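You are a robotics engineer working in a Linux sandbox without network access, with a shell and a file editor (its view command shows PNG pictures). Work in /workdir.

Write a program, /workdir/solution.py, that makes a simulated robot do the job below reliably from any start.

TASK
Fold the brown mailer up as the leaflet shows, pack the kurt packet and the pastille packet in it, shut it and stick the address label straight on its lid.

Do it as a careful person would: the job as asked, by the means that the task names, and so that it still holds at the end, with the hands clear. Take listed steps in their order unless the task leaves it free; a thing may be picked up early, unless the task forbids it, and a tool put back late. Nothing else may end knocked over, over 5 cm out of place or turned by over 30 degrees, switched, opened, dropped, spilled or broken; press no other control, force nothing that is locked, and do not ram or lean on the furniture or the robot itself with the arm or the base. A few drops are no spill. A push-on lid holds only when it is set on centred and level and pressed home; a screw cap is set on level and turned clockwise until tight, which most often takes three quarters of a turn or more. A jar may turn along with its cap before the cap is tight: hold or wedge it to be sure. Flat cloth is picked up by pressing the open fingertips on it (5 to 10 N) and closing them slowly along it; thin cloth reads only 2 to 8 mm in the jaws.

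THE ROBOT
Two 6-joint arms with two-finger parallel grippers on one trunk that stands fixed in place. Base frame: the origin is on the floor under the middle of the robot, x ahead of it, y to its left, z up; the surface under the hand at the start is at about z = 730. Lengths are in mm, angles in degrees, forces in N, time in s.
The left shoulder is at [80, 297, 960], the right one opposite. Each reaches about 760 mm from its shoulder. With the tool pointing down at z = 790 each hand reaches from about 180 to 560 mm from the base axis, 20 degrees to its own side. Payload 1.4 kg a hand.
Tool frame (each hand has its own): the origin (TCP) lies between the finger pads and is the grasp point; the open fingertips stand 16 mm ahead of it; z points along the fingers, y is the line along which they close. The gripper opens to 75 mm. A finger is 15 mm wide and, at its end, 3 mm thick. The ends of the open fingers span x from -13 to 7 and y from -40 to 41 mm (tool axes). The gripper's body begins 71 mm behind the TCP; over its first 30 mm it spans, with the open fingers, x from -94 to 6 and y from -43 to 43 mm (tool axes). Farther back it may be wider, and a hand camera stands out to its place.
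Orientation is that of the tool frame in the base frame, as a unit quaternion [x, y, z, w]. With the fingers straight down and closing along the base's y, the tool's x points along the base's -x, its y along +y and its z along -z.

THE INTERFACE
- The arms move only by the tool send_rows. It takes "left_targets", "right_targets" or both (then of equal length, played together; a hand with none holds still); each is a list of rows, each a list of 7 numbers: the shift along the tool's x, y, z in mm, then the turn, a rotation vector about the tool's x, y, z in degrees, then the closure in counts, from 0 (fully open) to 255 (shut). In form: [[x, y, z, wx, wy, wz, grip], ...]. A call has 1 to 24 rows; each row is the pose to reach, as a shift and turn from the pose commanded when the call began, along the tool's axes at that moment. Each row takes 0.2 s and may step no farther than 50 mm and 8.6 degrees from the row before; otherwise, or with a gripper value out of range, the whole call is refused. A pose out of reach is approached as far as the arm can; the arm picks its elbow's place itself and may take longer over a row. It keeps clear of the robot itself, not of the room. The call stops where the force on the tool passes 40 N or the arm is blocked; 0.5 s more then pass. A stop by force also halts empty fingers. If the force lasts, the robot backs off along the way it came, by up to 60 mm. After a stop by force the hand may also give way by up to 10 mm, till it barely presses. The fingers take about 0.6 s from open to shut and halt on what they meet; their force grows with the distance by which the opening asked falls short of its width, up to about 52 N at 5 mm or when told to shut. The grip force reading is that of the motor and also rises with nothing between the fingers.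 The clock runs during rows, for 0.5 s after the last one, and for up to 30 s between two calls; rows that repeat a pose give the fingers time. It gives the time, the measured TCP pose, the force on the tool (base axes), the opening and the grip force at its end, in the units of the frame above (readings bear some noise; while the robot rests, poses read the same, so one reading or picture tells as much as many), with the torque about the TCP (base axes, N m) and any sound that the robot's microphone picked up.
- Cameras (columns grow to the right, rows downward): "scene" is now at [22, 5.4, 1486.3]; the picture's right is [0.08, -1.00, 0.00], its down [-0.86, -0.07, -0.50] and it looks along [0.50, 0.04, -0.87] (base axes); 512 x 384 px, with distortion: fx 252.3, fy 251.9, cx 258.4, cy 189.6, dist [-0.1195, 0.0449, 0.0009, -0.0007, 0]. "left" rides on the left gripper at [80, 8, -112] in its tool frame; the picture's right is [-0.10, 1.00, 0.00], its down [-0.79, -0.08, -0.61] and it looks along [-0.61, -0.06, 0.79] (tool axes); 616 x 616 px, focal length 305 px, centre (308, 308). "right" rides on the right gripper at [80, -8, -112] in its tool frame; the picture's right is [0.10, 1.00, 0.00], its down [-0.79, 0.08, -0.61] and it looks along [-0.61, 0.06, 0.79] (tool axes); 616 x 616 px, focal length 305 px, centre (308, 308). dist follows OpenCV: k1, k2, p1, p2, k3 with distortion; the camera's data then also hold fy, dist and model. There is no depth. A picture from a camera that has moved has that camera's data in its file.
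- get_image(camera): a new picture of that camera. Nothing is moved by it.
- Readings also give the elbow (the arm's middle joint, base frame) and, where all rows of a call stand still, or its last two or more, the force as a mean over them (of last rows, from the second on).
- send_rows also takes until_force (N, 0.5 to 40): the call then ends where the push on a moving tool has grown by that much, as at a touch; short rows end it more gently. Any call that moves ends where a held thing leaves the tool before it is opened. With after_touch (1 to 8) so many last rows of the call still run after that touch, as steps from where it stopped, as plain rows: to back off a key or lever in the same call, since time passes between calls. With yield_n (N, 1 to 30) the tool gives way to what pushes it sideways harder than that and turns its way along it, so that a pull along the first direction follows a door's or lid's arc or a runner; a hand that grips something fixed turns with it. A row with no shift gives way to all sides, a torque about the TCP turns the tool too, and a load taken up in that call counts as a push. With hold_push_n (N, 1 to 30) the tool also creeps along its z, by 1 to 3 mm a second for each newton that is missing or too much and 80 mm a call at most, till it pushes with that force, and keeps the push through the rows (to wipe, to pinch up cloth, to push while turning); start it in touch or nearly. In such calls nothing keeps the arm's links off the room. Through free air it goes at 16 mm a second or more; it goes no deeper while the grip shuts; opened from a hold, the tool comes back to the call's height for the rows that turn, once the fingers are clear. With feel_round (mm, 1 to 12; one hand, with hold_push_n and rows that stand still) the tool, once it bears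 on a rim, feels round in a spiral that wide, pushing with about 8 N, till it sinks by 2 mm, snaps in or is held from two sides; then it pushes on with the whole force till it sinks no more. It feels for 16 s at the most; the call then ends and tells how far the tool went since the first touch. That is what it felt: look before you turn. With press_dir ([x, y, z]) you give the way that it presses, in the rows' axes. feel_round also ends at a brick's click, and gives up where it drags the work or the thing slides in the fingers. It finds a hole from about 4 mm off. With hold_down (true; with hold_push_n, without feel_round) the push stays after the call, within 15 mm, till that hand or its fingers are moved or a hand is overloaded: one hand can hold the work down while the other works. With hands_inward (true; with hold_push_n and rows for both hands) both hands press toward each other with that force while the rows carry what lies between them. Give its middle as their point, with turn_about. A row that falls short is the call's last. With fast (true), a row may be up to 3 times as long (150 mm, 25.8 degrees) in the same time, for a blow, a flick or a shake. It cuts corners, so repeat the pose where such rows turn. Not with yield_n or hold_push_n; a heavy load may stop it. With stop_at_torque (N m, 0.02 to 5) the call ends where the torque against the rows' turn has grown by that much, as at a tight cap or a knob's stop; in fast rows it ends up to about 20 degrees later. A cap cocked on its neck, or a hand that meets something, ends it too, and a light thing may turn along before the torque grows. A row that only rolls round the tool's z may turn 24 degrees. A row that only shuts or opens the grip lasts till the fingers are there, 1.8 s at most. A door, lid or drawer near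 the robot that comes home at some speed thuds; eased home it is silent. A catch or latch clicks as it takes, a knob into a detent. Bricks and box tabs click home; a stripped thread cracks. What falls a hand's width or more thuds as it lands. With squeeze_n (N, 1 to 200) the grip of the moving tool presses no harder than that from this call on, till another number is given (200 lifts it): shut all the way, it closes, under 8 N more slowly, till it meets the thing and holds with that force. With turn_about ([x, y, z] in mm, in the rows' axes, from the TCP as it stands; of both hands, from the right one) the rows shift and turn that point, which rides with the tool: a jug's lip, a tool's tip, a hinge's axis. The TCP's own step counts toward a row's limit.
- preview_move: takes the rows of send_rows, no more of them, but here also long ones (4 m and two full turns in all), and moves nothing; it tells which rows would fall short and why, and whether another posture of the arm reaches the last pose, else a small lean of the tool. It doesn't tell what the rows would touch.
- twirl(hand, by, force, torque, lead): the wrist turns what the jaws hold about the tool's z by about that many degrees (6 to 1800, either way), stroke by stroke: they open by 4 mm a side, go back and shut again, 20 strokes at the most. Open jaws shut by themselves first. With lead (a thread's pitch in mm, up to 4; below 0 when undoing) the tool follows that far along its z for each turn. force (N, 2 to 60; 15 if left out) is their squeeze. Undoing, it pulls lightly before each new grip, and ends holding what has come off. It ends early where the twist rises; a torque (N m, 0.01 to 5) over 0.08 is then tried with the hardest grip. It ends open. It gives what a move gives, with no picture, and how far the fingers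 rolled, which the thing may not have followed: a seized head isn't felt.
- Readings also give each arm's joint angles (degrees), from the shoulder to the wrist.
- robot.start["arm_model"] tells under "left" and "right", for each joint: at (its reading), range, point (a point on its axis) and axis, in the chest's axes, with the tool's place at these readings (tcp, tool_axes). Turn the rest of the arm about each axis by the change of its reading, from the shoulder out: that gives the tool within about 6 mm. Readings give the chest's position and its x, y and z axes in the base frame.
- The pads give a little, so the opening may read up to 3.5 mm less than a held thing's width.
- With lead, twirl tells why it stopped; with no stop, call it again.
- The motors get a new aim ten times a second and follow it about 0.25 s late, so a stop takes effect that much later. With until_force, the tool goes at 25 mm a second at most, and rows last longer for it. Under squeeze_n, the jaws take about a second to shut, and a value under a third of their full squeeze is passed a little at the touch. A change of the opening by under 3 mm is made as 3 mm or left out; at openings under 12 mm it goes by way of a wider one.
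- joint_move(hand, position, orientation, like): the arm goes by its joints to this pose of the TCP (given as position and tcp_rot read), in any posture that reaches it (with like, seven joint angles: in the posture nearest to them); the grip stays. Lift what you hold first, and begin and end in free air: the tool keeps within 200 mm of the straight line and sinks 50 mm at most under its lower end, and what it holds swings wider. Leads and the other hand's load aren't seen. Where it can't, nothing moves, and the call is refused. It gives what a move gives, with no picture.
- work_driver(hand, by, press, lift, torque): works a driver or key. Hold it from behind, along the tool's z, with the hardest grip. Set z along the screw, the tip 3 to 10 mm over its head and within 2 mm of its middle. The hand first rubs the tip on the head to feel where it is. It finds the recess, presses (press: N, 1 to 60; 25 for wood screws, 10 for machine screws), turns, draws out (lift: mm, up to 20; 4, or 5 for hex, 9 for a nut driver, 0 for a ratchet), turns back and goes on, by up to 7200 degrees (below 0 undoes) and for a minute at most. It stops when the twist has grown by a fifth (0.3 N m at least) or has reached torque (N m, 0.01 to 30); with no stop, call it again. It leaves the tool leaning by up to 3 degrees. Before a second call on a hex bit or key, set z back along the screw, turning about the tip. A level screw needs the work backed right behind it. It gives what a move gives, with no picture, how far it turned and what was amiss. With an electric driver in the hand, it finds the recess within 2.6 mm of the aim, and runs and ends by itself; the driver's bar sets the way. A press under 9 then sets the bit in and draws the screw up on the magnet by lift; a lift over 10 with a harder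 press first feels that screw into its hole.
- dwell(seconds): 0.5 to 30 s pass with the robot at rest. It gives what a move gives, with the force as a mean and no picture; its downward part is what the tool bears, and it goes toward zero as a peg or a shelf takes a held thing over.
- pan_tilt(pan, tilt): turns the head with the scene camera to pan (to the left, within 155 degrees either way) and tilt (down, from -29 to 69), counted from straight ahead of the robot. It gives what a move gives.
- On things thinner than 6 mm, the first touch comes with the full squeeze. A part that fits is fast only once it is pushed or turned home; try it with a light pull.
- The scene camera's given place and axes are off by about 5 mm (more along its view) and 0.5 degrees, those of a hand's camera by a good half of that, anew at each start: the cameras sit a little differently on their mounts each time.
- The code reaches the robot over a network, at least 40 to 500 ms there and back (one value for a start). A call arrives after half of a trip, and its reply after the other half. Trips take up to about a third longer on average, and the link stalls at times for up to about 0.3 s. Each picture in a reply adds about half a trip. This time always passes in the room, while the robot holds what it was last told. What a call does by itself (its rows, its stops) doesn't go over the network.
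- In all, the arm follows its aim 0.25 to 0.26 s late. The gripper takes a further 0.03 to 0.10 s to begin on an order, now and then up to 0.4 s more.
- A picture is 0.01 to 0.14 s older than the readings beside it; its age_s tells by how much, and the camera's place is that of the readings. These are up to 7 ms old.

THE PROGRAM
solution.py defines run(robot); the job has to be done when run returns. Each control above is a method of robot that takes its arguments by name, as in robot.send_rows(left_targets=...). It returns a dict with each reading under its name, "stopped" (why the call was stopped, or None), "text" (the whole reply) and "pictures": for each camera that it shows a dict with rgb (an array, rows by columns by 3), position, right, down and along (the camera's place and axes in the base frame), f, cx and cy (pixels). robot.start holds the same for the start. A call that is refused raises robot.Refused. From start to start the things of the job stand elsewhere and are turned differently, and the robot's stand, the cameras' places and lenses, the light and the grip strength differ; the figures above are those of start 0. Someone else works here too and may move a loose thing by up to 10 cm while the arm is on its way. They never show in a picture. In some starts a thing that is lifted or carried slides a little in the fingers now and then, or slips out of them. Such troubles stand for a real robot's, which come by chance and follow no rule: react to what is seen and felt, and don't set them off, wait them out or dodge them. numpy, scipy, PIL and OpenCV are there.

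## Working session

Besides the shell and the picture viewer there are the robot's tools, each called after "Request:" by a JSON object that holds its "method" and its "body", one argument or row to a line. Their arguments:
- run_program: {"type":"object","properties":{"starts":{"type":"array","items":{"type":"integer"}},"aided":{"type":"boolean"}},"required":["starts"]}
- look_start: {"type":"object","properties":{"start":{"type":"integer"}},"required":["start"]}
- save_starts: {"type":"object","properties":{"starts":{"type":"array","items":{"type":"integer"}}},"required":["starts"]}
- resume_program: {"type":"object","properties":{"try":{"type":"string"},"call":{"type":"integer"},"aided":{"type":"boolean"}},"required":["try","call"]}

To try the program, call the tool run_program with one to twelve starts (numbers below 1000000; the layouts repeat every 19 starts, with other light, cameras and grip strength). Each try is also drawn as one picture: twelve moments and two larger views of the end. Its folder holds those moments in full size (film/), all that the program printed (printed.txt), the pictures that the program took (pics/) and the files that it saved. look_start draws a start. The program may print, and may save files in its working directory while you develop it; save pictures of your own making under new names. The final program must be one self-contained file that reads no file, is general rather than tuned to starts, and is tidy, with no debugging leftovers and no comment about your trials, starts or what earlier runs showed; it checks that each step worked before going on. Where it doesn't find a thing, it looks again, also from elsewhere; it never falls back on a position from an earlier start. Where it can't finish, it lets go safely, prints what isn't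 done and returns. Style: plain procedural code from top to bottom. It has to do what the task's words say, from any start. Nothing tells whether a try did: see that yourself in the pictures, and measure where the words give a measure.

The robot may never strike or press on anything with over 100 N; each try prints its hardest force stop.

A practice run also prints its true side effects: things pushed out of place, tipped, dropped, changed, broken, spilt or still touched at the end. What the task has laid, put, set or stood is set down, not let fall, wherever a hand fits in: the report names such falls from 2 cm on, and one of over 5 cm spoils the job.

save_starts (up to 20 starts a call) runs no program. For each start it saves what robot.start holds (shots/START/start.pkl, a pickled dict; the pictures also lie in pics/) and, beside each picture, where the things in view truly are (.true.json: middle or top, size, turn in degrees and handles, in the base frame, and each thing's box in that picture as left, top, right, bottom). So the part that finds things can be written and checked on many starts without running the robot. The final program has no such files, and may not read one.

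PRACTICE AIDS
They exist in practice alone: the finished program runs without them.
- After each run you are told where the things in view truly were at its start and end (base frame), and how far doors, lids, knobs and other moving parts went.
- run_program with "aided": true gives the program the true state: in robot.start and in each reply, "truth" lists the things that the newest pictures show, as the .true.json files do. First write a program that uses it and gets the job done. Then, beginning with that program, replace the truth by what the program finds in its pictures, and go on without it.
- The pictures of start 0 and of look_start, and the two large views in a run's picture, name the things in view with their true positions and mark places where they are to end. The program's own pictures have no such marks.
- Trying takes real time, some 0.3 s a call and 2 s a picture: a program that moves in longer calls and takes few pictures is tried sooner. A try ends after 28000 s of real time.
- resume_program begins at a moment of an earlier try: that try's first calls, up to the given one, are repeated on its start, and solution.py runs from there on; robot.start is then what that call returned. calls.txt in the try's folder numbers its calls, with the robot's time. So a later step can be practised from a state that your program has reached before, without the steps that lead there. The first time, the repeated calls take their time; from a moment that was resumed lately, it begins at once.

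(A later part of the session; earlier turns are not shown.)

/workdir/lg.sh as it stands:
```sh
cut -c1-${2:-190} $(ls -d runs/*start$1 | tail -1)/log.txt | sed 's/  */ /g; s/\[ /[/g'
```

```bash
cd /workdir; cat src/a_arm.py src/b_model.py
```

```text
"""Folds the brown mailer, packs the two packets, shuts it and sticks the label on its lid."""
from types import SimpleNamespace

import cv2
import numpy as np
from scipy.ndimage import map_coordinates
from scipy.optimize import least_squares
from scipy.spatial import cKDTree
from scipy.spatial.transform import Rotation as Rot

S = SimpleNamespace()  # what the program knows of the robot and the room
TABLE = 730.0
UP = np.array([0.0, 0.0, 1.0])


class GiveUp(Exception):
    """A step could not be done."""


class Stopped(GiveUp):
    """The robot ended a move by itself."""


# ---------------------------------------------------------------- geometry

def vec(*v):
    return np.array(v, float)


def unit(v):
    return np.asarray(v, float) / np.linalg.norm(v)


def sin(a):
    return np.sin(np.radians(a))


def cos(a):
    return np.cos(np.radians(a))


def wrap(a, period=360.0):
    return (a + period / 2) % period - period / 2


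def rx(a):
    c, s = cos(a), sin(a)
    return np.array([[1, 0, 0], [0, c, -s], [0, s, c]])


def ry(a):
    c, s = cos(a), sin(a)
    return np.array([[c, 0, s], [0, 1, 0], [-s, 0, c]])


def rz(a):
    c, s = cos(a), sin(a)
    return np.array([[c, -s, 0], [s, c, 0], [0, 0, 1]])


def turn(rotvec):
    return Rot.from_rotvec(np.array(rotvec, float), degrees=True).as_matrix()


def turn_of(R):
    return Rot.from_matrix(R).as_rotvec(degrees=True)


def pose(p, R):
    T = np.eye(4)
    T[:3, :3], T[:3, 3] = R, p
    return T


def inverse(T):
    return pose(-T[:3, :3].T @ T[:3, 3], T[:3, :3].T)


def apply(T, P):
    return np.asarray(P, float) @ T[:3, :3].T + T[:3, 3]


def nudge(x, pivot=(0, 0, 0)):
    """A small turn x[:3] about the pivot, then a shift x[3:]."""
    R = turn(x[:3])
    return pose(pivot - R @ pivot + x[3:6], R)


def tool(z, y):
    """The tool's axes with the fingers along z, closing as nearly along y as can be."""
    z = unit(z)
    y = unit(y - z * (z @ y))
    return np.column_stack([np.cross(y, z), y, z])


def robust_fit(residuals, x, scales, plain):
    """Gauss-Newton steps that discount misses beyond each scale in turn, but for the last few, plain, ones."""
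    for scale in scales:
        r = residuals(x)
        J = np.column_stack([(residuals(x + d) - r) / 0.01 for d in 0.01 * np.eye(len(x))])
        step = np.zeros(len(x))
        for _ in range(6):
            weight = 1 / (1 + ((r + J @ step) / scale) ** 2)
            weight[len(r) - plain:] = 1
            step = -np.linalg.solve((J.T * weight) @ J + 1e-9 * np.eye(len(x)), (J.T * weight) @ r)
        x = x + step
    return x


DOWN = tool([0, 0, -1], [0, 1, 0])


# ---------------------------------------------------------------- the arms

SIDE = {'left': 1.0, 'right': -1.0}
OTHER = {'left': 'right', 'right': 'left'}
Q_LOW, Q_HIGH = vec(-148, -88, 22, -88, 2, -118), vec(173, 118, 175, 88, 178, 118)
UPPER_ARM, FOREARM, ELBOW_SET, WRIST = 264.0, 245.0, 60.0, 74.0
HAND = vec(44.2, 0, 166.4)
PLAY = vec(0.35, 1.28, 1.02, 0.95, 0.95, 0.85)  # degrees by which friction holds a joint back
SAG = vec(0, 0.17, 0.22, 0, 0.15, 0)
STIFFNESS = vec(80, 80, 80, 10, 10, 10)  # N m per radian
FLEX = vec(0.08, 0.08, 0.08, 0.02, 0.02, 0.02)  # the gears give by this much more, unseen by the readings
DROOP = 0.00056  # degrees for each kg mm
TIP, PALM = vec(4.5, 0, 16), vec(6, 0, -71)


def shoulder(h):
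    return vec(60, 300 * SIDE[h], 960)


def chain(h, q):
    """The tool's pose as the robot reckons it, and a point on and the direction of each axis."""
    s = SIDE[h]
    R1 = rz(-s * q[0])
    R2 = R1 @ ry(q[1])
    R3 = R2 @ ry(q[2])
    R4 = R3 @ ry(q[3])
    R5 = R4 @ rx(-s * (q[4] - 90))
    R6 = R5 @ rz(-s * q[5])
    P = np.cumsum([shoulder(h), R1[:, 0] * 20, R2[:, 2] * UPPER_ARM, R3 @ [-ELBOW_SET, 0, FOREARM],
                   R4[:, 2] * WRIST, np.zeros(3)], axis=0)
    axes = np.array([-s * UP, R1[:, 1], R1[:, 1], R1[:, 1], -s * R4[:, 0], -s * R5[:, 2]])
    return pose(P[5] + R6 @ HAND, R6), P, axes


def plain_joints(h, T):
    """The joint angles that give this pose by the robot's own reckoning."""
    s, R = SIDE[h], T[:3, :3]
    w = T[:3, 3] - R @ HAND - shoulder(h)
    heading = np.degrees(np.arctan2(w[1], w[0]))
    M = rz(-heading) @ R
    side = -np.degrees(np.arcsin(np.clip(M[1, 2], -1, 1)))
    pitch = np.degrees(np.arctan2(M[0, 2], M[2, 2])) % 360
    N = (ry(pitch) @ rx(side)).T @ M
    roll = np.degrees(np.arctan2(N[1, 0], N[0, 0]))
    r, z = np.hypot(w[0], w[1]) - 20 - WRIST * sin(pitch), w[2] - WRIST * cos(pitch)
    fore = np.hypot(FOREARM, ELBOW_SET)
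    bend = np.arccos(np.clip((r * r + z * z - UPPER_ARM ** 2 - fore ** 2) / (2 * UPPER_ARM * fore), -1, 1))
    q2 = np.degrees(np.arctan2(r, z) - np.arctan2(fore * np.sin(bend), UPPER_ARM + fore * np.cos(bend)))
    q3 = np.degrees(bend + np.arctan2(ELBOW_SET, FOREARM))
    return vec(-s * heading, q2, q3, pitch - q2 - q3, 90 - s * side, -s * roll)


def droop(q):
    """Degrees by which the arm's own weight bends its gears."""
    elbow = UPPER_ARM * sin(q[1])
    wrist = FOREARM * sin(q[1] + q[2]) - ELBOW_SET * cos(q[1] + q[2])
    beyond = 2.1 * wrist + 145 * sin(q[1] + q[2] + q[3])
    return DROOP * vec(0, 3.3 * elbow + beyond, beyond, 0, 0, 0)


def tool_pose(h, q, err=None):
    """Where the tool truly is at these readings; err holds the joints' and the mount's errors."""
    err = S.err[h] if err is None else err
    return nudge(err[6:12], shoulder(h)) @ chain(h, q + droop(q) + err[:6])[0]


def joints_for(h, p, R, point=TIP):
    """The readings at which that point of the tool truly is at p, with the axes R."""
    err = S.err[h]
    q = plain_joints(h, inverse(nudge(err[6:12], shoulder(h))) @ pose(p - R @ point, R)) - err[:6]
    return q - droop(q - droop(q))


def joint_margin(q):
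    return min((q - Q_LOW).min(), (Q_HIGH - q).min())


def margin_of(h, w):
    return joint_margin(joints_for(h, w.p, w.R, TIP if w.point is None else w.point))


def joints(h):
    return np.delete(np.array(S.last[h + '_joint angles'], float), 2)


def give(h, arm):
    """Degrees by which each motor has to lead so that the tool bears the wanted force."""
    T, P, axes = chain(h, arm.aim + S.err[h][:6])
    return np.degrees(np.cross(axes, apply(T, arm.point) - P) @ arm.force / 1000 / STIFFNESS)


def true_joints(h):
    return joints(h) - FLEX * give(h, S.arm[h])


def where(h, point=None):
    return apply(tool_pose(h, true_joints(h)), S.arm[h].point if point is None else point)


def width(h):
    return S.last[h + '_gripper_width']


def counts(opening):
    return int(np.clip(round(255 * (1 - opening / 75)), 0, 255))


def balls(h, q, opening):
    """Balls (x, y, z, radius) that stand for the fingers (the first six), the hand and the forearm."""
    T, P, _ = chain(h, q + droop(q) + S.err[h][:6])
    y = opening / 2
    hand = [(x, s * (y + dy), z, r) for x, dy, z, r in ((4, 1, 13, 3), (-5, 3, -8, 11), (-16, 4, -35, 18)) for s in (1, -1)]
    hand += [(x, 25 * s, -82, 21) for x in (-15, -73) for s in (1, -1)]
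    hand += [(-44, 0, -115, 35), (-44, 0, -165, 35), (20, 0, -118, 14), (50, 0, -118, 14), (80, 0, -116, 24)]
    hand = np.array(hand, float)
    arm = [P[4], P[3]] + [P[2] + (P[3] - P[2]) * t for t in (0, 0.25, 0.5, 0.75)]
    middles = apply(nudge(S.err[h][6:12], shoulder(h)), np.vstack([apply(T, hand[:, :3]), arm]))
    return np.column_stack([middles, np.r_[hand[:, 3], [38] * len(arm)]])


def gap_to_block(B, low, high):
    return (np.linalg.norm(np.maximum(np.maximum(low - B[:, :3], B[:, :3] - high), 0), axis=1) - B[:, 3]).min()


def gap_to_stand(h, B):
    column = gap_to_block(B[:-5], shoulder(h) - (0, 0, 100), shoulder(h) + (0, 0, 40)) - 55
    return min(column, gap_to_block(B, vec(-300, -400, 805), vec(168, 400, 897)))


def gap_between(A, B):
    return (np.linalg.norm(A[:, None, :3] - B[None, :, :3], axis=2) - A[:, None, 3] - B[None, :, 3]).min()


def room(h, p, R, opening=0.0, point=TIP, others=None):
    """Millimetres to spare in this pose: to the joints' ends, the robot's stand, the table, other balls."""
    q = joints_for(h, p, R, point)
    B = balls(h, q, opening)
    spare = [4 * (joint_margin(q) - 3), gap_to_stand(h, B) - 20, 2 * ((B[6:, 2] - B[6:, 3]).min() - TABLE - 8)]
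    low = B[B[:, 2] - B[:, 3] < TABLE + 82]
    spare += list(on_map(S.clear, low) - low[:, 3])
    return min(spare if others is None else spare + [gap_between(B, others) - 15])


def lean(heading, angle, roll=0.0):
    """A tool whose top leans by angle toward heading; at roll 0 the camera is on that side too."""
    return rz(heading + 180) @ ry(-angle) @ rz(roll) @ DOWN


def take_readings_as_aim(h):
    arm = S.arm[h]
    arm.aim, arm.lead, arm.trim, arm.force = joints(h), np.zeros(6), np.zeros(6), np.zeros(3)
    arm.sent = chain(h, arm.aim)[0]


def way(p, R, force=(0, 0, 0), opening=None, point=None, step=30.0, swing=6.0, hold=0):
    """A place for a point of the tool, the force to bear there, and mm and degrees a row."""
    return SimpleNamespace(p=np.array(p, float), R=R, force=np.array(force, float), opening=opening,
                           point=point, step=step, swing=swing, hold=hold)


def plan_rows(h, ways):
    """Aims that lead the soft joints by their friction and by the give under the force."""
    arm, rows = SimpleNamespace(**vars(S.arm[h])), []
    for w in ways:
        arm.point = arm.point if w.point is None else np.array(w.point, float)
        arm.opening = arm.opening if w.opening is None else w.opening
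        T = tool_pose(h, arm.aim)
        p0, R0, force0 = apply(T, arm.point), T[:3, :3], arm.force
        swing = turn_of(R0.T @ w.R)
        n = max(1, int(np.ceil(max(np.linalg.norm(w.p - p0) / w.step, np.linalg.norm(swing) / w.swing) - 1e-3)))
        for t in np.minimum(np.arange(1, n + w.hold + 1) / n, 1):
            q = joints_for(h, p0 + (w.p - p0) * t, R0 @ turn(swing * t), arm.point)
            if joint_margin(q) < 0:
                say('beyond reach', h, w.p, q)
            arm.lead = np.clip(arm.lead + 6 * (q - arm.aim), -PLAY, PLAY)
            arm.aim, arm.force = q, force0 + (w.force - force0) * t
            arm.sent = chain(h, np.clip(q + arm.lead + arm.trim - SAG + (1 + FLEX) * give(h, arm), Q_LOW, Q_HIGH))[0]
            rows.append(SimpleNamespace(**vars(arm)))
    return rows


def go(ways, **options):
    """Moves the hands named in ways together; False if the robot stopped on the way."""
    plans = {h: plan_rows(h, w if isinstance(w, list) else [w]) for h, w in ways.items()}
    longest = 3 if options.get('fast') else 1
    rows = [{h: S.arm[h] for h in plans}]
    for i in range(max(map(len, plans.values()))):
        before, after = rows[-1], {h: plan[min(i, len(plan) - 1)] for h, plan in plans.items()}
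        steps = {h: inverse(before[h].sent) @ after[h].sent for h in plans}
        parts = max(max(np.linalg.norm(D[:3, 3]) / 49, np.linalg.norm(turn_of(D[:3, :3])) / 8.4) for D in steps.values())
        parts = max(1, int(np.ceil(parts / longest)))
        for t in np.arange(1, parts + 1) / parts:
            rows.append({h: SimpleNamespace(**vars(after[h])) for h in plans})
            for h, D in steps.items():
                rows[-1][h].sent = before[h].sent @ pose(D[:3, 3] * t, turn(turn_of(D[:3, :3]) * t))
    for i in range(1, len(rows), 24):
        part, targets = rows[i:i + 24], {}
        for h in plans:
            steps = [inverse(S.arm[h].sent) @ row[h].sent for row in part]
            targets[h + '_targets'] = [D[:3, 3].tolist() + turn_of(D[:3, :3]).tolist() + [counts(row[h].opening)]
                                       for D, row in zip(steps, part)]
        heard(S.robot.send_rows(**targets, **options))
        S.arm.update(part[-1])
        if S.last['stopped']:
            for h in plans:
                take_readings_as_aim(h)
                S.unsure.add(h)
            return False
    return True


def stay(h, **changes):
    """A way that keeps the hand's present aim."""
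    arm = S.arm[h]
    T = tool_pose(h, arm.aim)
    return way(apply(T, arm.point), T[:3, :3], **{'force': arm.force, **changes})


def route(h, p, R, opening=None, point=TIP, over=0.0):
    """Long rows through free air: up to the height over, across with each joint turning the short way, down to p."""
    T = tool_pose(h, S.arm[h].aim)
    start, end = (np.r_[v[:2], max(v[2], over)] for v in (apply(T, point), np.array(p, float)))
    q0, q1 = joints_for(h, start, T[:3, :3], point), joints_for(h, end, R, point)
    swing = np.linalg.norm(turn_of(T[:3, :3].T @ R))
    n = 1 + int(np.ceil(max(np.linalg.norm(end - start) / 70, abs(q1 - q0).max() / 15, swing / 14)))
    ways = [way(start, T[:3, :3], point=point, step=45)] if over > apply(T, point)[2] + 1 else []
    for t in np.interp(np.arange(1, n + 1), [0, 1, n - 1, n], [0, 0.5, n - 1.5, n - 1]) / (n - 1) if n > 2 else (0.5, 1):
        ways.append(way(start + (end - start) * t, tool_pose(h, q0 + (q1 - q0) * t)[:3, :3], opening=opening, point=point,
                        step=120, swing=22))
    return ways + [way(p, R, step=35)]


def fly(routes):
    """Takes hands along routes; one of two waits for the other where they would come too close."""
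    if len(routes) == 2:
        bodies = {h: [balls(h, arm.aim, arm.opening) for arm in [S.arm[h]] + plan_rows(h, routes[h])] for h in SIDE}

        def gap(choice):
            late, wait = choice
            A, B = bodies[late][:1] * wait + bodies[late], bodies[OTHER[late]]
            return min(30, *(gap_between(A[min(i, len(A) - 1)], B[min(i, len(B) - 1)]) for i in range(1, max(len(A), len(B))))) - wait / 2

        late, wait = max(((h, wait) for wait in (0, 2, 4, 7, 11) for h in SIDE), key=gap)
        routes = {**routes, late: [stay(late)] * wait + routes[late]}
    if not go(routes, fast=True):
        raise Stopped('an arm met something on its way')


def settle(*hands, within=1.2):
    """Corrects each joint by its reading till hands that touch nothing are at their aims."""
    for _ in range(3):
        off = [h for h in hands if np.linalg.norm(where(h) - stay(h).p) > within]
        for h in off:
            arm = S.arm[h]
            miss = arm.aim - joints(h)
            miss[abs(miss) < 0.14] = 0
            short = miss * arm.lead > 0.95 * abs(miss) * PLAY
            arm.trim = arm.trim + np.clip(miss, -1, 1) * short
            arm.lead = np.where(miss == 0, arm.lead, np.sign(miss) * PLAY)
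        if off:
            go({h: stay(h, hold=1) for h in off})


def anchor(h):
    """After a stop, makes the robot's commanded pose known again; the hand must be in free air."""
    arm = S.arm[h]
    T = chain(h, arm.aim)[0]
    heard(S.robot.joint_move(hand=h, position=T[:3, 3].tolist(), orientation=Rot.from_matrix(T[:3, :3]).as_quat().tolist(),
                             like=np.insert(arm.aim, 2, 0).tolist()))
    arm.sent, arm.lead, arm.trim = T, np.zeros(6), np.zeros(6)
    S.unsure.discard(h)


def heard(reply):
    S.last = reply
    S.clicks += reply['text'].count('click')
    note(reply)


def begin(robot):
    S.robot, S.last, S.unsure, S.clicks = robot, robot.start, set(), 0
    S.err = {'left': np.zeros(18), 'right': np.zeros(18), 'scene': np.zeros(6)}
    S.mount = {h: inverse(pose(S.last[h + '_position'], Rot.from_quat(S.last[h + '_tcp_rot']).as_matrix()))
               @ given_pose(S.last['pictures'][h]) for h in SIDE if 'pictures' in S.last and h in S.last['pictures']}
    S.arm = {h: SimpleNamespace(point=TIP, opening=75.0) for h in SIDE}
    for h in SIDE:
        take_readings_as_aim(h)


# ---------------------------------------------------------------- the mailer's shape
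# Its own axes: x to its right, y from the front wall to the lid, origin under the base's middle.

def arc(x, y, radius, start, end, n):
    return [(x + radius * cos(a), y + radius * sin(a)) for a in np.linspace(start, end, n)]


def blank_panels():
    """For each panel: its parent, a point of its crease, the way it points and its outline when flat."""
    panels = {
        'base': (None, (0, 0), (0, 0), [(-98, -64), (98, -64), (98, 64), (-98, 64)]),
        'front': ('base', (0, -64), (0, -1),
                  [(-95, -64), (-95, -126.3)] + arc(0, -126.3, 11, 180, 0, 5) + [(95, -126.3), (95, -64)]),
        'back': ('base', (0, 64), (0, 1), [(-95, 64), (95, 64), (95, 127), (-95, 127)]),
        'lid': ('back', (0, 127), (0, 1), [(-87, 127), (87, 127), (87, 251.6), (-87, 251.6)]),
        'tuck': ('lid', (0, 251.6), (0, 1),
                 [(-83.3, 251.6), (83.3, 251.6)] + arc(61.3, 286, 22, 0, 90, 4) + arc(-61.3, 286, 22, 90, 180, 4))}
    ear = [(95, 66.5), (152, 67.5), (155.3, 70.5), (155.3, 109), (132, 122.5), (95, 125)]
    wing = [(87, 129), (97, 131), (105, 134.5), (113, 140), (122, 149), (131, 163), (141.3, 181), (141.3, 225.5), (87, 245)]
    inner = [(168.2, -61), (229.3, -58.5), (229.3, -44), (231.5, -43), (231.5, -24.5), (229.3, -23.5)]
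    inner += [(x, -y) for x, y in reversed(inner)]
    for side, s in ACROSS.items():
        for name, parent, crease, outline in (
                ('front ear', 'front', 95, [(x, -y) for x, y in ear]), ('back ear', 'back', 95, ear),
                ('wing', 'lid', 87, wing),
                ('outer', 'base', 98.2, [(98.2, -65.3), (161.2, -65.3), (161.2, 65.3), (98.2, 65.3)]),
                ('top', side + ' outer', 161.2, [(161.2, -61.5), (168.2, -61.5), (168.2, 61.5), (161.2, 61.5)]),
                ('inner', side + ' top', 168.2, inner)):
            panels[side + ' ' + name] = (parent, (s * crease, 0), (s, 0), [(s * x, y) for x, y in outline])
    return {name: SimpleNamespace(parent=parent, crease=vec(*crease, CARD / 2), out=vec(*out, 0), outline=np.array(outline, float))
            for name, (parent, crease, out, outline) in panels.items()}


ACROSS = {'left': -1.0, 'right': 1.0}
CARD = 3.0
PANELS = blank_panels()
PLACE = ('x', 'y', 'yaw')


def frames(box):
    """For each panel, the pose that takes its flat points to where they are in the room."""
    poses = {'base': pose([box['x'], box['y'], TABLE], rz(box['yaw']))}
    for name, panel in PANELS.items():
        if panel.parent:
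            R = ry(-panel.out[0] * box[name]) if panel.out[0] else rx(panel.out[1] * box[name])
            poses[name] = poses[panel.parent] @ pose(panel.crease - R @ panel.crease, R)
    return poses


def on_panel(name, p, **angles):
    return apply(frames({**S.box, **angles})[name], p)


def at(x, y, z):
    return on_panel('base', (x, y, z))


def along(x, y, z):
    return rz(S.box['yaw']) @ vec(x, y, z)


def outline_points():
    """Points along each panel's outline: the panel's number, the point, the outline's direction."""
    rows = []
    for k, panel in enumerate(PANELS.values()):
        for a, b in zip(panel.outline, np.roll(panel.outline, -1, 0)):
            length = np.linalg.norm(b - a)
            if length > 6:
                rows += [(k, *(a + (b - a) * t / length), *((b - a) / length))
                         for t in np.linspace(3, length - 3, max(1, int(length / 5)))]
    rows = np.array(rows)
    return rows[:, 0].astype(int), np.insert(rows[:, 1:3], 2, 0, axis=1), np.insert(rows[:, 3:5], 2, 0, axis=1)


EDGE_PANEL, EDGE_POINT, EDGE_WAY = outline_points()
SLABS = [np.array([np.insert(p.outline, 2, z, axis=1) for z in (0, CARD)]) for p in PANELS.values()]


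def placed(box, panel, P):
    """Flat points, each with its panel's number, taken to the room."""
    T = np.array(list(frames(box).values()))[panel]
    return np.einsum('nij,nj->ni', T[:, :3, :3], P) + T[:, :3, 3]
```

Request:
{"method": "resume_program", "body": {
  "try": "060_start56",
  "call": 216,
  "aided": true
}}

```text
start 56: the program ran to its end; ended at 406 s after 9 calls; force stops 0; side effects: none; picture: runs/061_start56/film.png
truly, at the start (base frame, mm): brown mailer middle [443.0, 67.0, 731.0], turned -123.0 degrees; kurt packet middle [291.0, 396.0, 740.0], turned -94.0 degrees; brown mailer inside top [446.0, 65.0, 733.0], turned -123.0 degrees; pastille packet middle [337.0, 253.0, 739.0], turned 94.0 degrees; address label middle [480.0, -373.0, 805.0], turned -71.0 degrees; brown mailer right front ear middle [296.0, 15.0, 731.0], turned to -0.0 degrees (shut 90.0, open 0.0); brown mailer right inner wall middle [333.0, -99.0, 731.0], turned to 0.0 degrees (shut 90.0, open 0.0); brown mailer right wall top middle [352.0, -71.0, 731.0], turned to 0.0 degrees (shut 90.0, open 0.0); brown mailer right outer wall middle [371.0, -42.0, 731.0], turned to 0.0 degrees (shut 90.0, open 0.0); brown mailer front wall middle [363.0, 119.0, 731.0], turned to 0.0 degrees (shut 90.0, open 0.0); brown mailer right back ear middle [453.0, -88.0, 731.0], turned to 0.0 degrees (shut 90.0, open 0.0); brown mailer left front ear middle [432.0, 222.0, 731.0], turned to -0.0 degrees (shut 90.0, open 0.0); brown mailer back wall middle [522.0, 14.0, 731.0], turned to -0.0 degrees (shut 90.0, open 0.0); brown mailer left outer wall middle [514.0, 175.0, 731.0], turned to 0.0 degrees (shut 90.0, open 0.0); brown mailer left wall top middle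 [533.0, 204.0, 731.0], turned to 0.0 degrees (shut 90.0, open 0.0); brown mailer right lid wing middle [541.0, -130.0, 731.0], turned to 0.0 degrees (shut 90.0, open 0.0)
truly, at the end (base frame, mm): brown mailer middle [466.0, 40.0, 731.0], turned -87.0 degrees; kurt packet middle [469.0, 67.0, 743.0], turned -89.0 degrees; brown mailer inside top [470.0, 40.0, 733.0], turned -87.0 degrees; pastille packet middle [466.0, 2.0, 742.0], turned 93.0 degrees; address label middle [480.0, -373.0, 805.0], turned -71.0 degrees; brown mailer right lid wing middle [496.0, -59.0, 849.0], turned to 55.7 degrees (shut 90.0, open 0.0); brown mailer left lid wing middle [485.0, 137.0, 848.0], turned to 66.3 degrees (shut 90.0, open 0.0); brown mailer right wall top middle [471.0, -56.0, 795.0], turned to 86.3 degrees (shut 90.0, open 0.0); brown mailer left wall top middle [461.0, 135.0, 795.0], turned to 84.6 degrees (shut 90.0, open 0.0); brown mailer right front ear middle [435.0, -57.0, 762.0], turned to 89.6 degrees (shut 90.0, open 0.0); brown mailer left front ear middle [426.0, 133.0, 762.0], turned to 89.6 degrees (shut 90.0, open 0.0); brown mailer right outer wall middle [471.0, -59.0, 763.0], turned to 89.6 degrees (shut 90.0, open 0.0); brown mailer right inner wall middle [471.0, -52.0, 764.0], turned to 93.1 degrees (shut 90.0, open 0.0); brown mailer left outer wall middle [461.0, 138.0, 763.0], turned to 89.6 degrees (shut 90.0, open 0.0); brown mailer left inner wall middle [462.0, 131.0, 764.0], turned to 94.8 degrees (shut 90.0, open 0.0); brown mailer tuck flap middle [482.0, 40.0, 940.0], turned to -1.0 degrees (shut 90.0, open 0.0)
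truly, parts that move: brown mailer right front ear turns from 90 (shut) to 0 (open) degrees: -0 at the start, -0 to 90 on the way, 89.6 at the end; brown mailer right inner wall turns from 90 (shut) to 0 (open) degrees: 0 at the start, 0 to 109.8 on the way, 93.1 at the end; brown mailer right wall top turns from 90 (shut) to 0 (open) degrees: 0 at the start, 0 to 99.6 on the way, 86.3 at the end; brown mailer right outer wall turns from 90 (shut) to 0 (open) degrees: 0 at the start, 0 to 90.4 on the way, 89.6 at the end; brown mailer front wall turns from 90 (shut) to 0 (open) degrees: 0 at the start, 0 to 91.6 on the way, 89.2 at the end; brown mailer right back ear turns from 90 (shut) to 0 (open) degrees: 0 at the start, 0 to 92.5 on the way, 89.6 at the end; brown mailer left front ear turns from 90 (shut) to 0 (open) degrees: -0 at the start, -0 to 90 on the way, 89.6 at the end; brown mailer back wall turns from 90 (shut) to 0 (open) degrees: -0 at the start, -0 to 91.1 on the way, 89.5 at the end
```

```bash
cd /workdir; sh lg.sh 56 260 | sed 's/aim//g; s/ row[0-9]*//' | grep -avE "shares|places|stroke|park" | head -90
```

```text
RESTORED /workdir/ck/56_390.6.pkl 390.6
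 LOOK 17 t406 share 0.41 x 471±0.4(466) y 43±0.3(40) yaw -87±0.3(-87)
GAVE UP truth says left_wing
```

```bash
cd /workdir; ls runs/061_start56 runs/061_start56/film; cat runs/061_start56/calls.txt | tail -12; diff <(sed -n '/def on_wing/,/def bend_tuck/p' src/h_pack.py) <(sed -n '/def on_wing/,/def bend_tuck/p' v/h_pack_060.py); grep -a "parts that move" -A3 runs/061_start56/*.txt | head -5 | cut -c1-3000
```

```text
runs/061_start56:
calls.txt
film
film.png
log.txt
look17.jpg
look17.pkl
pics
printed.txt
solution.py

runs/061_start56/film:
00_269s.png
01_283s.png
02_298s.png
03_298s.png
04_316s.png
05_334s.png
06_352s.png
07_372s.png
08_393s.png
09_393s.png
10_406s.png
11_406s.png
214 388.0 s send_rows
215 389.6 s send_rows
216 390.6 s send_rows
217 393.2 s send_rows
218 395.6 s send_rows
219 399.4 s send_rows
220 402.0 s send_rows
221 404.7 s send_rows
222 405.7 s send_rows
223 405.8 s get_image
224 405.9 s get_image
225 406.1 s get_image
12a13,18
> def felt_lid():
>     """The lid's angle, told by the two hands that pinch its wings."""
>     p = apply(inverse(frames(S.box)['base']), (where('left') + where('right')) / 2)
>     return np.degrees(np.arctan2(64 - p[1], p[2] - 64.5) - np.arctan2(40, 81))
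> 
> 
18c24
<     move({h: [on_wing(h, a, 0, down=1.5) for a in np.linspace(4, 98, 14)] + [on_wing(h, 98, 0, down=2, hold=1)] for h in SIDE})
---
>     move({h: [on_wing(h, a, 0, down=1.5) for a in np.linspace(4, 98, 14)] + [on_wing(h, 98, 0, down=2, hold=1)] for h in SIDE});S.trace=2
20,21c26,31
<     move({h: leave_wing(h, 42) for h in SIDE})
<     S.box.update({'lid': 40, 'left wing': 88, 'right wing': 88})
---
>     for down in (6, 8):
>         say('  felt lid', felt_lid())
>         if felt_lid() > 37:
>             break
>         move({h: on_wing(h, 96, 42, down=down, hold=1) for h in SIDE})
>     S.box.update({'lid': 40, 'left wing': 88, 'right wing': 88});S.trace=4
```

View /workdir/runs/061_start56/film.png

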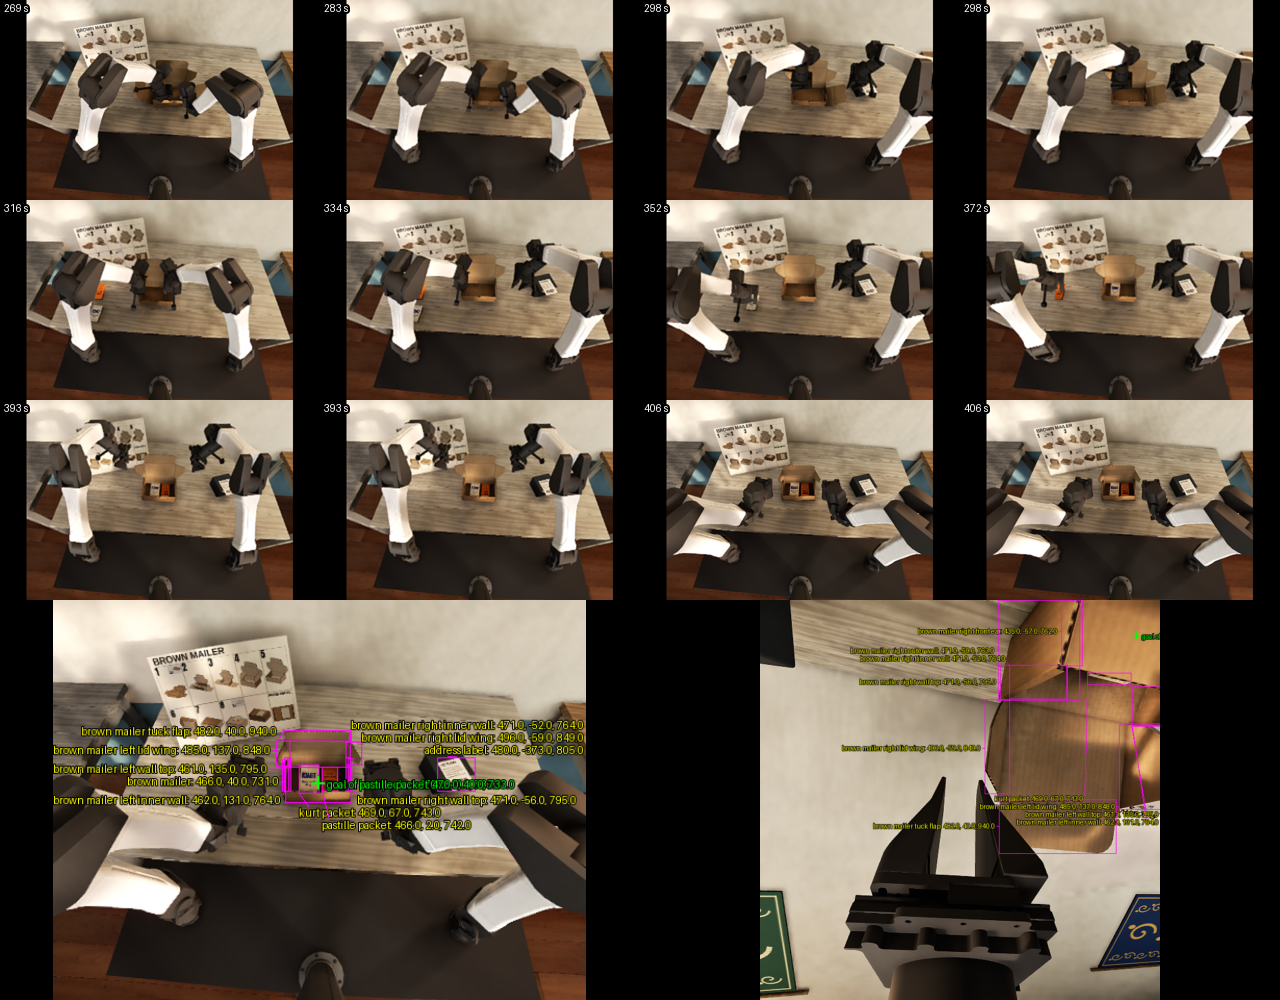

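```bash
cd /workdir; sed -n '/CHECKPOINT pack/,$p' runs/060_start56/log.txt | cut -c1-250 | head -32; sed -n '/def fold_wings/,/^def shut/p' v/h_pack_060.py | head -60
```

```text
CHECKPOINT pack 390.6
    {tR86, tL85, oR90, oL90, iR93, iL95, beR90, lid-2}
      t396.3 B89.0 lid-0.2 tuck-1.0 wL-1.0 wR0.0 box [462.  35. -88.] 732.0 0 l[-123   74  148] off[5 0 2] rot[0 0 0] f[ 1 10  3] r[121  69 147] off[-5  0  2] rot[0 0 1] f[  4 -15   0]
      t398.5 B89.0 lid-1.4 tuck-1.0 wL50.5 wR54.0 box [462.  35. -87.] 731.0 0 l[-109   44  148] off[2 1 2] rot[ 1  0 -2] f[ 1 10  2] r[106  37 149] off[-3  2  3] rot[1 0 2] f[-1  8  2]
      t400.7 B89.0 lid-1.0 tuck-1.0 wL94.9 wR100.3 box [462.  34. -86.] 731.0 0 l[-86  38 148] off[-3  2  2] rot[0 0 0] f[-7 -7  0] r[ 80  32 148] off[1 4 2] rot[1 0 0] f[ 8 -8  1]
      t401.7 B89.0 lid6.7 tuck-1.0 wL94.6 wR100.8 box [461.  34. -86.] 731.0 0 l[-86  25 143] off[-3  0  3] rot[ 0  0 -1] f[4 5 4] r[ 81  18 143] off[2 2 4] rot[ 0  0 -1] f[-2  5  4]
      t402.8 B89.0 lid17.0 tuck-1.0 wL94.2 wR101.6 box [462.  34. -86.] 732.0 0 l[-87  11 133] off[-3 -1  4] rot[ 0  1 -1] f[2 3 3] r[ 81   4 135] off[3 1 6] rot[ 0  1 -1] f[-2  3  5]
      t403.9 B89.0 lid29.5 tuck-1.0 wL95.0 wR102.3 box [466.  36. -86.] 731.0 0 l[-86   0 121] off[-3  2  3] rot[1 1 0] f[0 0 9] r[ 82  -8 123] off[3 3 6] rot[ 1  2 -2] f[ 3 -2  9]
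      t404.9 B89.0 lid38.9 tuck-1.0 wL95.7 wR101.9 box [467.  37. -87.] 732.0 0 l[-86 -10 110] off[-3  3  4] rot[1 1 0] f[2 1 5] r[ 82 -15 113] off[2 3 8] rot[ 1  2 -2] f[ 3 -2 10]
      t405.9 B89.0 lid43.1 tuck-1.0 wL96.2 wR101.2 box [468.  38. -87.] 731.0 0 l[-85 -13 105] off[-3  3  6] rot[1 0 0] f[1 3 5] r[ 82 -19 109] off[1 2 9] rot[ 2  3 -1] f[ 2 -2  9]
  felt lid 35.46159313593841
      t406.9 B89.0 lid42.5 tuck-1.0 wL94.0 wR99.5 box [468.  39. -87.] 731.0 0 l[-86 -13 105] off[-4  3  5] rot[2 0 0] f[1 1 8] r[ 86 -19 109] off[3 3 9] rot[ 2  3 -2] f[ 1 -3 12]
  felt lid 35.52305351843511
      t407.9 B89.0 lid42.5 tuck-1.0 wL93.9 wR99.2 box [468.  39. -87.] 731.0 0 l[-87 -13 104] off[-5  4  5] rot[2 1 0] f[ 2  0 10] r[ 86 -19 108] off[3 3 9] rot[ 2  2 -2] f[ 1 -3 12]
CHECKPOINT wings 407.9
    {wR99, wL94, tR86, tL85, iR93, oR90, iL95, oL90, lid42, beR90}
      t409.5 B89.0 lid42.5 tuck-1.0 wL87.5 wR87.6 box [465.  40. -89.] 731.0 0 r[ 97 -18  96] off[ 4 -2 -4] rot[0 0 0] f[-1  1 -5] l[-90 -13 105] off[-4  3  6] rot[ 2 -1  0] f[2 0 8]
      t411.2 B91.0 lid42.4 tuck-1.0 wL87.5 wR87.6 box [465.  40. -89.] 731.0 0 r[156 -55 153] off[-1  2  6] rot[1 1 0] f[-4  2 -2] l[-91 -13 105] off[-4  3  6] rot[ 2 -1  1] f[ 1 -2  7]
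      t417.0 B89.0 lid42.4 tuck-9.6 wL87.4 wR87.6 box [471.  44. -87.] 733.0 1 r[ 58 -39 185] off[-5 -6 -7] rot[-2  0  1] f[ 1 -4  0]
      t418.4 B89.0 lid42.4 tuck-6.9 wL87.6 wR87.6 box [469.  45. -88.] 731.0 0 r[ 61 -41 181] off[-3 -6 -7] rot[-1  0  1] f[-1  2  4]
      t419.8 B91.1 lid41.9 tuck-5.6 wL87.5 wR87.5 box [469.  45. -88.] 731.0 0 l[-84 -18 104] off[ 0 -1  1] rot[ 0  0 -1] f[ 2  1 -6]
      t421.5 B89.0 lid41.8 tuck-5.4 wL87.5 wR87.5 box [469.  45. -88.] 731.0 0 l[-148  -51  161] off[-1  5  9] rot[ 2 -1  0] f[ 4  4 -1]
      t422.9 B89.0 lid46.2 tuck6.4 wL87.9 wR87.9 box [471.  44. -87.] 732.0 0 r[ 61 -52 171] off[ -2 -13 -13] rot[-5  0  2] f[1 0 6]
      t424.3 B89.0 lid55.1 tuck16.2 wL88.2 wR88.2 box [481.  45. -86.] 732.0 0 r[ 59 -68 152] off[ -3 -18 -23] rot[-9  0  3] f[2 0 4]
      t425.7 B89.0 lid60.7 tuck10.0 wL88.3 wR88.3 box [479.  42. -88.] 732.0 0 r[ 59 -75 142] off[ -1 -12 -22] rot[-6 -1  1] f[0 3 2]
      t427.1 B89.0 lid66.9 tuck2.6 wL88.5 wR88.5 box [476.  38. -89.] 731.0 0 r[ 58 -82 131] off[  1  -2 -10] rot[-3 -1  0] f[0 2 6]
      t429.1 B89.0 lid45.0 tuck4.9 wL87.9 wR87.8 box [478.  41. -89.] 731.0 0 r[ 59 -66 166] off[-2  3  7] rot[1 1 0] f[-1 -2 -3]
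      t430.5 B89.0 lid47.3 tuck5.1 wL87.9 wR87.9 box [478.  41. -89.] 731.0 0 r[123 -97 168] off[ 1  2 -1] rot[ 0  0 -1] f[-1  3 -6]
      t431.6 B89.0 lid47.3 tuck5.1 wL87.9 wR87.9 box [478.  41. -89.] 731.0 0 l[-150  -65  158] off[1 2 5] rot[ 1  0 -1] f[ 4  3 -2] r[ 123 -102  167] off[ 0 -3 -1] rot[0 0 0] f[-3  2 -7]
  LOOK 17 t432 share 0.79 x 481±0.2(478) y 44±0.1(41) yaw -87±0.2(-89)
CHECKPOINT tuck 431.6
    {wL88, wR88, tL85, tR86, tuck5, feR90, feL90, oR90, oL90, iR93, iL95, lid47}
def fold_wings():
    """Pinches both wings of the lid, turns them in and lowers the lid till they are between the side walls."""
    start = S.box['lid']
    fly({h: route(h, on_wing(h, 0, start).p + along(55 * ACROSS[h], 0, 10), on_wing(h, 0, start).R, opening=50) for h in SIDE})
    move({h: [on_wing(h, 0, start, hold=1), on_wing(h, 0, start, opening=0, hold=3)] for h in SIDE})
    move({h: [on_wing(h, a, 0, down=1.5) for a in np.linspace(4, 98, 14)] + [on_wing(h, 98, 0, down=2, hold=1)] for h in SIDE});S.trace=2
    move({h: [on_wing(h, 98, a, down=np.interp(a, (0, 25), (2, 4))) for a in (4, 9, 14, 19, 24, 29, 34, 38, 42, 42)] for h in SIDE})
    for down in (6, 8):
        say('  felt lid', felt_lid())
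        if felt_lid() > 37:
            break
        move({h: on_wing(h, 96, 42, down=down, hold=1) for h in SIDE})
    S.box.update({'lid': 40, 'left wing': 88, 'right wing': 88});S.trace=4


def bend_tuck():
    """The right hand goes over from its wing to the tuck, bends it forward and draws the lid down by it."""
    def pinch(lid, tuck, clear=0.0, down=0.0, **more):
        p, R = on_flap('tuck', (57, 284), vec(-sin(63), -cos(63), 0), vec(-1, 0, 0), lid=lid, tuck=tuck)
        return way(p - clear * R[:, 2], R, -down * UP, swing=8.3, **more)

    move({'right': leave_wing('right', 42), 'left': [on_wing('left', 90, 42, down=4), on_wing('left', 87, 42, down=6)]})
    first = pinch(37, 0, 75)
    fly({'right': route('right', first.p, first.R, opening=75)})
    move({'right': [pinch(37, 0, 35), pinch(37, 0, hold=1), pinch(37, 0, opening=0, hold=3), pinch(39, 0, down=3)]})
    move({'left': leave_wing('left', 40)})
    ways = [pinch(np.interp(a, (0, 40), (39, 33)), a, down=4) for a in (5, 11, 18, 25, 32, 39, 45, 50, 52, 52)]
    ways += [pinch(a, np.interp(a, (33, 58), (50, 17)), down=5) for a in (38, 43, 48, 53, 58, 58)]
    move({'right': ways + [pinch(53, 22, down=2), pinch(49, 23), pinch(49, 23, opening=50, hold=2), pinch(49, 23, 70)]})
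    S.box.update(lid=47, tuck=23)


def tuck_in():
    """The sloping back of one hand's fingers bends the tuck under and leads it in; the other hand bears on the lid."""
    start, front, holding = dict(S.box), outward('front'), lean(S.box['yaw'] + 190, 28)

    def on_tuck(lid, tuck, beyond, push=0.0, draw=0.0, clear=0.0):
        T = frames({**S.box, 'lid': lid, 'tuck': tuck})['tuck']
        R = slanted(outward('right outer'), 10, max(3, lid + tuck - 128))
        slope, normal = R @ (sin(40), 0, cos(40)), R @ (-cos(40), 0, sin(40))
        p = apply(T, (28, 308 + min(beyond, 0), 0)) + max(beyond, 0) * slope - clear * normal
        return way(p, R, push * normal + draw * slope, point=(-9, 0, 16))

    def on_lid(lid, down=0.0, forward=0.0, clear=0.0):
        T = frames({**S.box, 'lid': lid})['lid']
        return way(pushing(apply(T, (-35, 160, -clear)), holding, T[:3, 2]), holding, forward * front - down * UP)

    first, above = on_tuck(start['lid'], start['tuck'], 20, clear=30), on_lid(start['lid'], clear=30)
    fly({'right': route('right', first.p, first.R, opening=0, point=first.point, over=TABLE + 215),
         'left': route('left', above.p, holding, opening=0, over=TABLE + 170)})
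    move({'left': [on_lid(47, clear=12), on_lid(47, clear=4), on_lid(47, 2, 0.5), on_lid(47, 6, 1)],
          'right': [on_tuck(start['lid'], start['tuck'], 20, clear=clear) for clear in (20, 10, 4, 0)]})
    steps = [(48, 30, 20, 2.5, 0, 6, 1), (48, 38, 20, 4.5, 0, 6.5, 1.5), (48, 46, 19, 6.3, 0, 6.5, 2), (48, 54, 18, 7.3, 0, 6.5, 2.5), (48, 63, 16, 6.5, 0, 6.5, 2),
             (48, 72, 14, 5.2, 0, 6.5, 1.5), (48, 81, 12, 4.3, 0, 6.5, 1), (48, 90, 8, 4, 0, 6.5, 1), (49, 99, 2, 4, -0.5, 6.5, 1), (50, 107, -5, 4.2, -1, 6.5, 1),
             (51, 114, -12, 4.8, -1, 7, 1.5), (53, 119, -17, 5.3, 0, 9, 3), (57, 120, -18, 5.2, 1, 11, 4), (62, 119, -18, 5, 1.3, 12, 4),
             (67, 116, -18, 4.5, 1.3, 13, 3.5), (71, 113, -18, 4, 1.3, 14, 3), (74, 110, -18, 3.5, 1.3, 14, 2.5), (74, 110, -18, 3.5, 1.3, 14, 2.5)];S.trace=2
    move({'right': [on_tuck(*step[:5]) for step in steps], 'left': [on_lid(step[0], *step[5:]) for step in steps]});S.trace=4
    last, R = on_tuck(74, 100, -18), slanted(outward('right outer'), 10, 32)
    p = touching(at(20, -42, 66), R)
    move({'right': [way(last.p, last.R), way(last.p + 15 * front + 10 * UP, last.R), way(last.p + 18 * front + 55 * UP, last.R),
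```

```bash
cd /workdir; cat v/load.py; cat v/tuck3.py | head -50; cat v/mock.py | head -60
```

```text
import os,glob,sys;os.chdir('/workdir')
for _f in sorted(glob.glob('src/[a-y]_*.py'))+['src/dev.py']: exec(compile(open(_f).read(),_f,'exec'))
say=print
exec(open('v/load.py').read())
import pickle,glob
f=sorted(glob.glob('ck/56_390*.pkl'))[-1];vars(S).update(pickle.load(open(f,'rb')))
base=dict(S.box)
for (x,y,yaw) in [(465,38,-89),(490,38,-90),(465,0,-90),(465,38,-100),(465,38,-80)]:
  print('box',x,y,yaw)
  S.box={**base,'x':x,'y':y,'yaw':yaw}
  for h in SIDE:
    s=ACROSS[h]
    for cam in (1,-1):
      for b in (55,63,70,78,85,92,100,110,120):
        row=''
        for tot in range(40,150,8):
            p,R=on_flap('tuck',(s*60,284),vec(-s*sin(b),-cos(b),0),vec(0,cam,0),lid=38,tuck=tot-38)
            q=joints_for(h,p,R);B=balls(h,q,0)
            m=joint_margin(q);low=(B[6:,2]-B[6:,3]).min()-TABLE
            row+='%5d%s'%(m,'!' if low<8 or gap_to_stand(h,B)<10 else ' ')
        if sum(int(v.strip('!'))>0 for v in row.split())>=4: print(' ',h[0],cam,'%3d'%b,row)
# smoke test: runs solution.py against an ideal robot that shows stale pictures; catches crashes only
import sys,pickle,numpy as np,os,copy
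start=sys.argv[1];t0=float(sys.argv[2]) if len(sys.argv)>2 else 0
os.makedirs(f'/tmp/mock_start{start}',exist_ok=True);os.chdir(f'/tmp/mock_start{start}');os.system('rm -f log.txt')
G={};exec(compile(open('/workdir/solution.py').read(),'solution.py','exec'),G);S=G['S']
class R:
    class Refused(Exception): pass
    def __init__(s):
        s.start=pickle.load(open(f'/workdir/shots/{int(start)%19}/start.pkl','rb'));s.start['time_s']=t0;s.start.setdefault('truth',[]);s.t=t0;s.n=0;s.pics=0;s.T=None
    def reply(s):
        r=dict(s.start);r.update(text='',stopped=None,time_s=round(s.t,1));s.n+=1
        for h,T in s.T.items():
            r[h+'_joint angles']=np.insert(G['plain_joints'](h,T),2,0).tolist();r[h+'_gripper_width']=s.w[h]
        return r
    def init(s):
        if s.T is None: s.T={h:S.arm[h].sent for h in G['SIDE']};s.w={h:S.arm[h].opening for h in G['SIDE']}
    def send_rows(s,left_targets=None,right_targets=None,**o):
        s.init()
        for h,rows in(('left',left_targets),('right',right_targets)):
            if rows:
                assert len(rows)<=24;r=np.array(rows[-1],float);s.T[h]=s.T[h]@G['pose'](r[:3],G['turn'](r[3:6]));s.w[h]=max(51 if o.get('squeeze_n')==25 or (s.w[h]==51 and r[6]==255) else 3,75*(1-r[6]/255));n=len(rows)
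        s.t+=.2*n+.7;return s.reply()
    def get_image(s,camera):
        s.init();s.t+=.15;s.pics+=1;p=dict(s.start['pictures'][camera])
        if camera!='scene':
            C=s.T[camera]@S.mount[camera];p.update(position=C[:3,3],right=C[:3,0],down=C[:3,1],along=C[:3,2])
        return {'pictures':{camera:p}}
    def joint_move(s,**k): s.t+=1.2;return s.reply()
    def dwell(s,seconds): s.init();s.t+=seconds;return s.reply()
    def pan_tilt(s,**k): s.t+=1;return s.reply()
def fit(views,box,spread): return dict(box),{n:0.5 for n in spread},1.0
G['fit_mailer_real']=G['fit_mailer']
_fb=G['find_blank']
def fb(v):
    b=_fb(v);G['fit_mailer']=fit;return b
G['find_blank']=fb
if t0: G['fit_mailer']=fit
G['true_box']=lambda:dict(S.box)
_ft=G['find_thing']
def ft(view,name,floor=730,near=None):
    if name in getattr(S,'things',{}) and S.things[name]: return S.things[name]
    t=pickle.load(open('/workdir/v/layouts.pkl','rb'))[int(start)%19][name.replace('label','address label')]
    return G['SimpleNamespace'](top=np.r_[t['centre'][:2],730+G['LOOKS'][name].height],yaw=t['yaw'])
G['find_thing']=ft
G['calibrate']=lambda views,box:(box,[1])
G['checkpoint']=lambda name:G['say']('GRAZE ---- done',name,S.last['time_s'])
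r=R();G['run'](r);print('mock ok: %.0f s, %d calls, %d pictures'%(r.t-t0,r.n,r.pics));os.system('grep -aE "beyond|GAVE|GRAZE" log.txt | head -%s'%os.environ.get('N',8))
```

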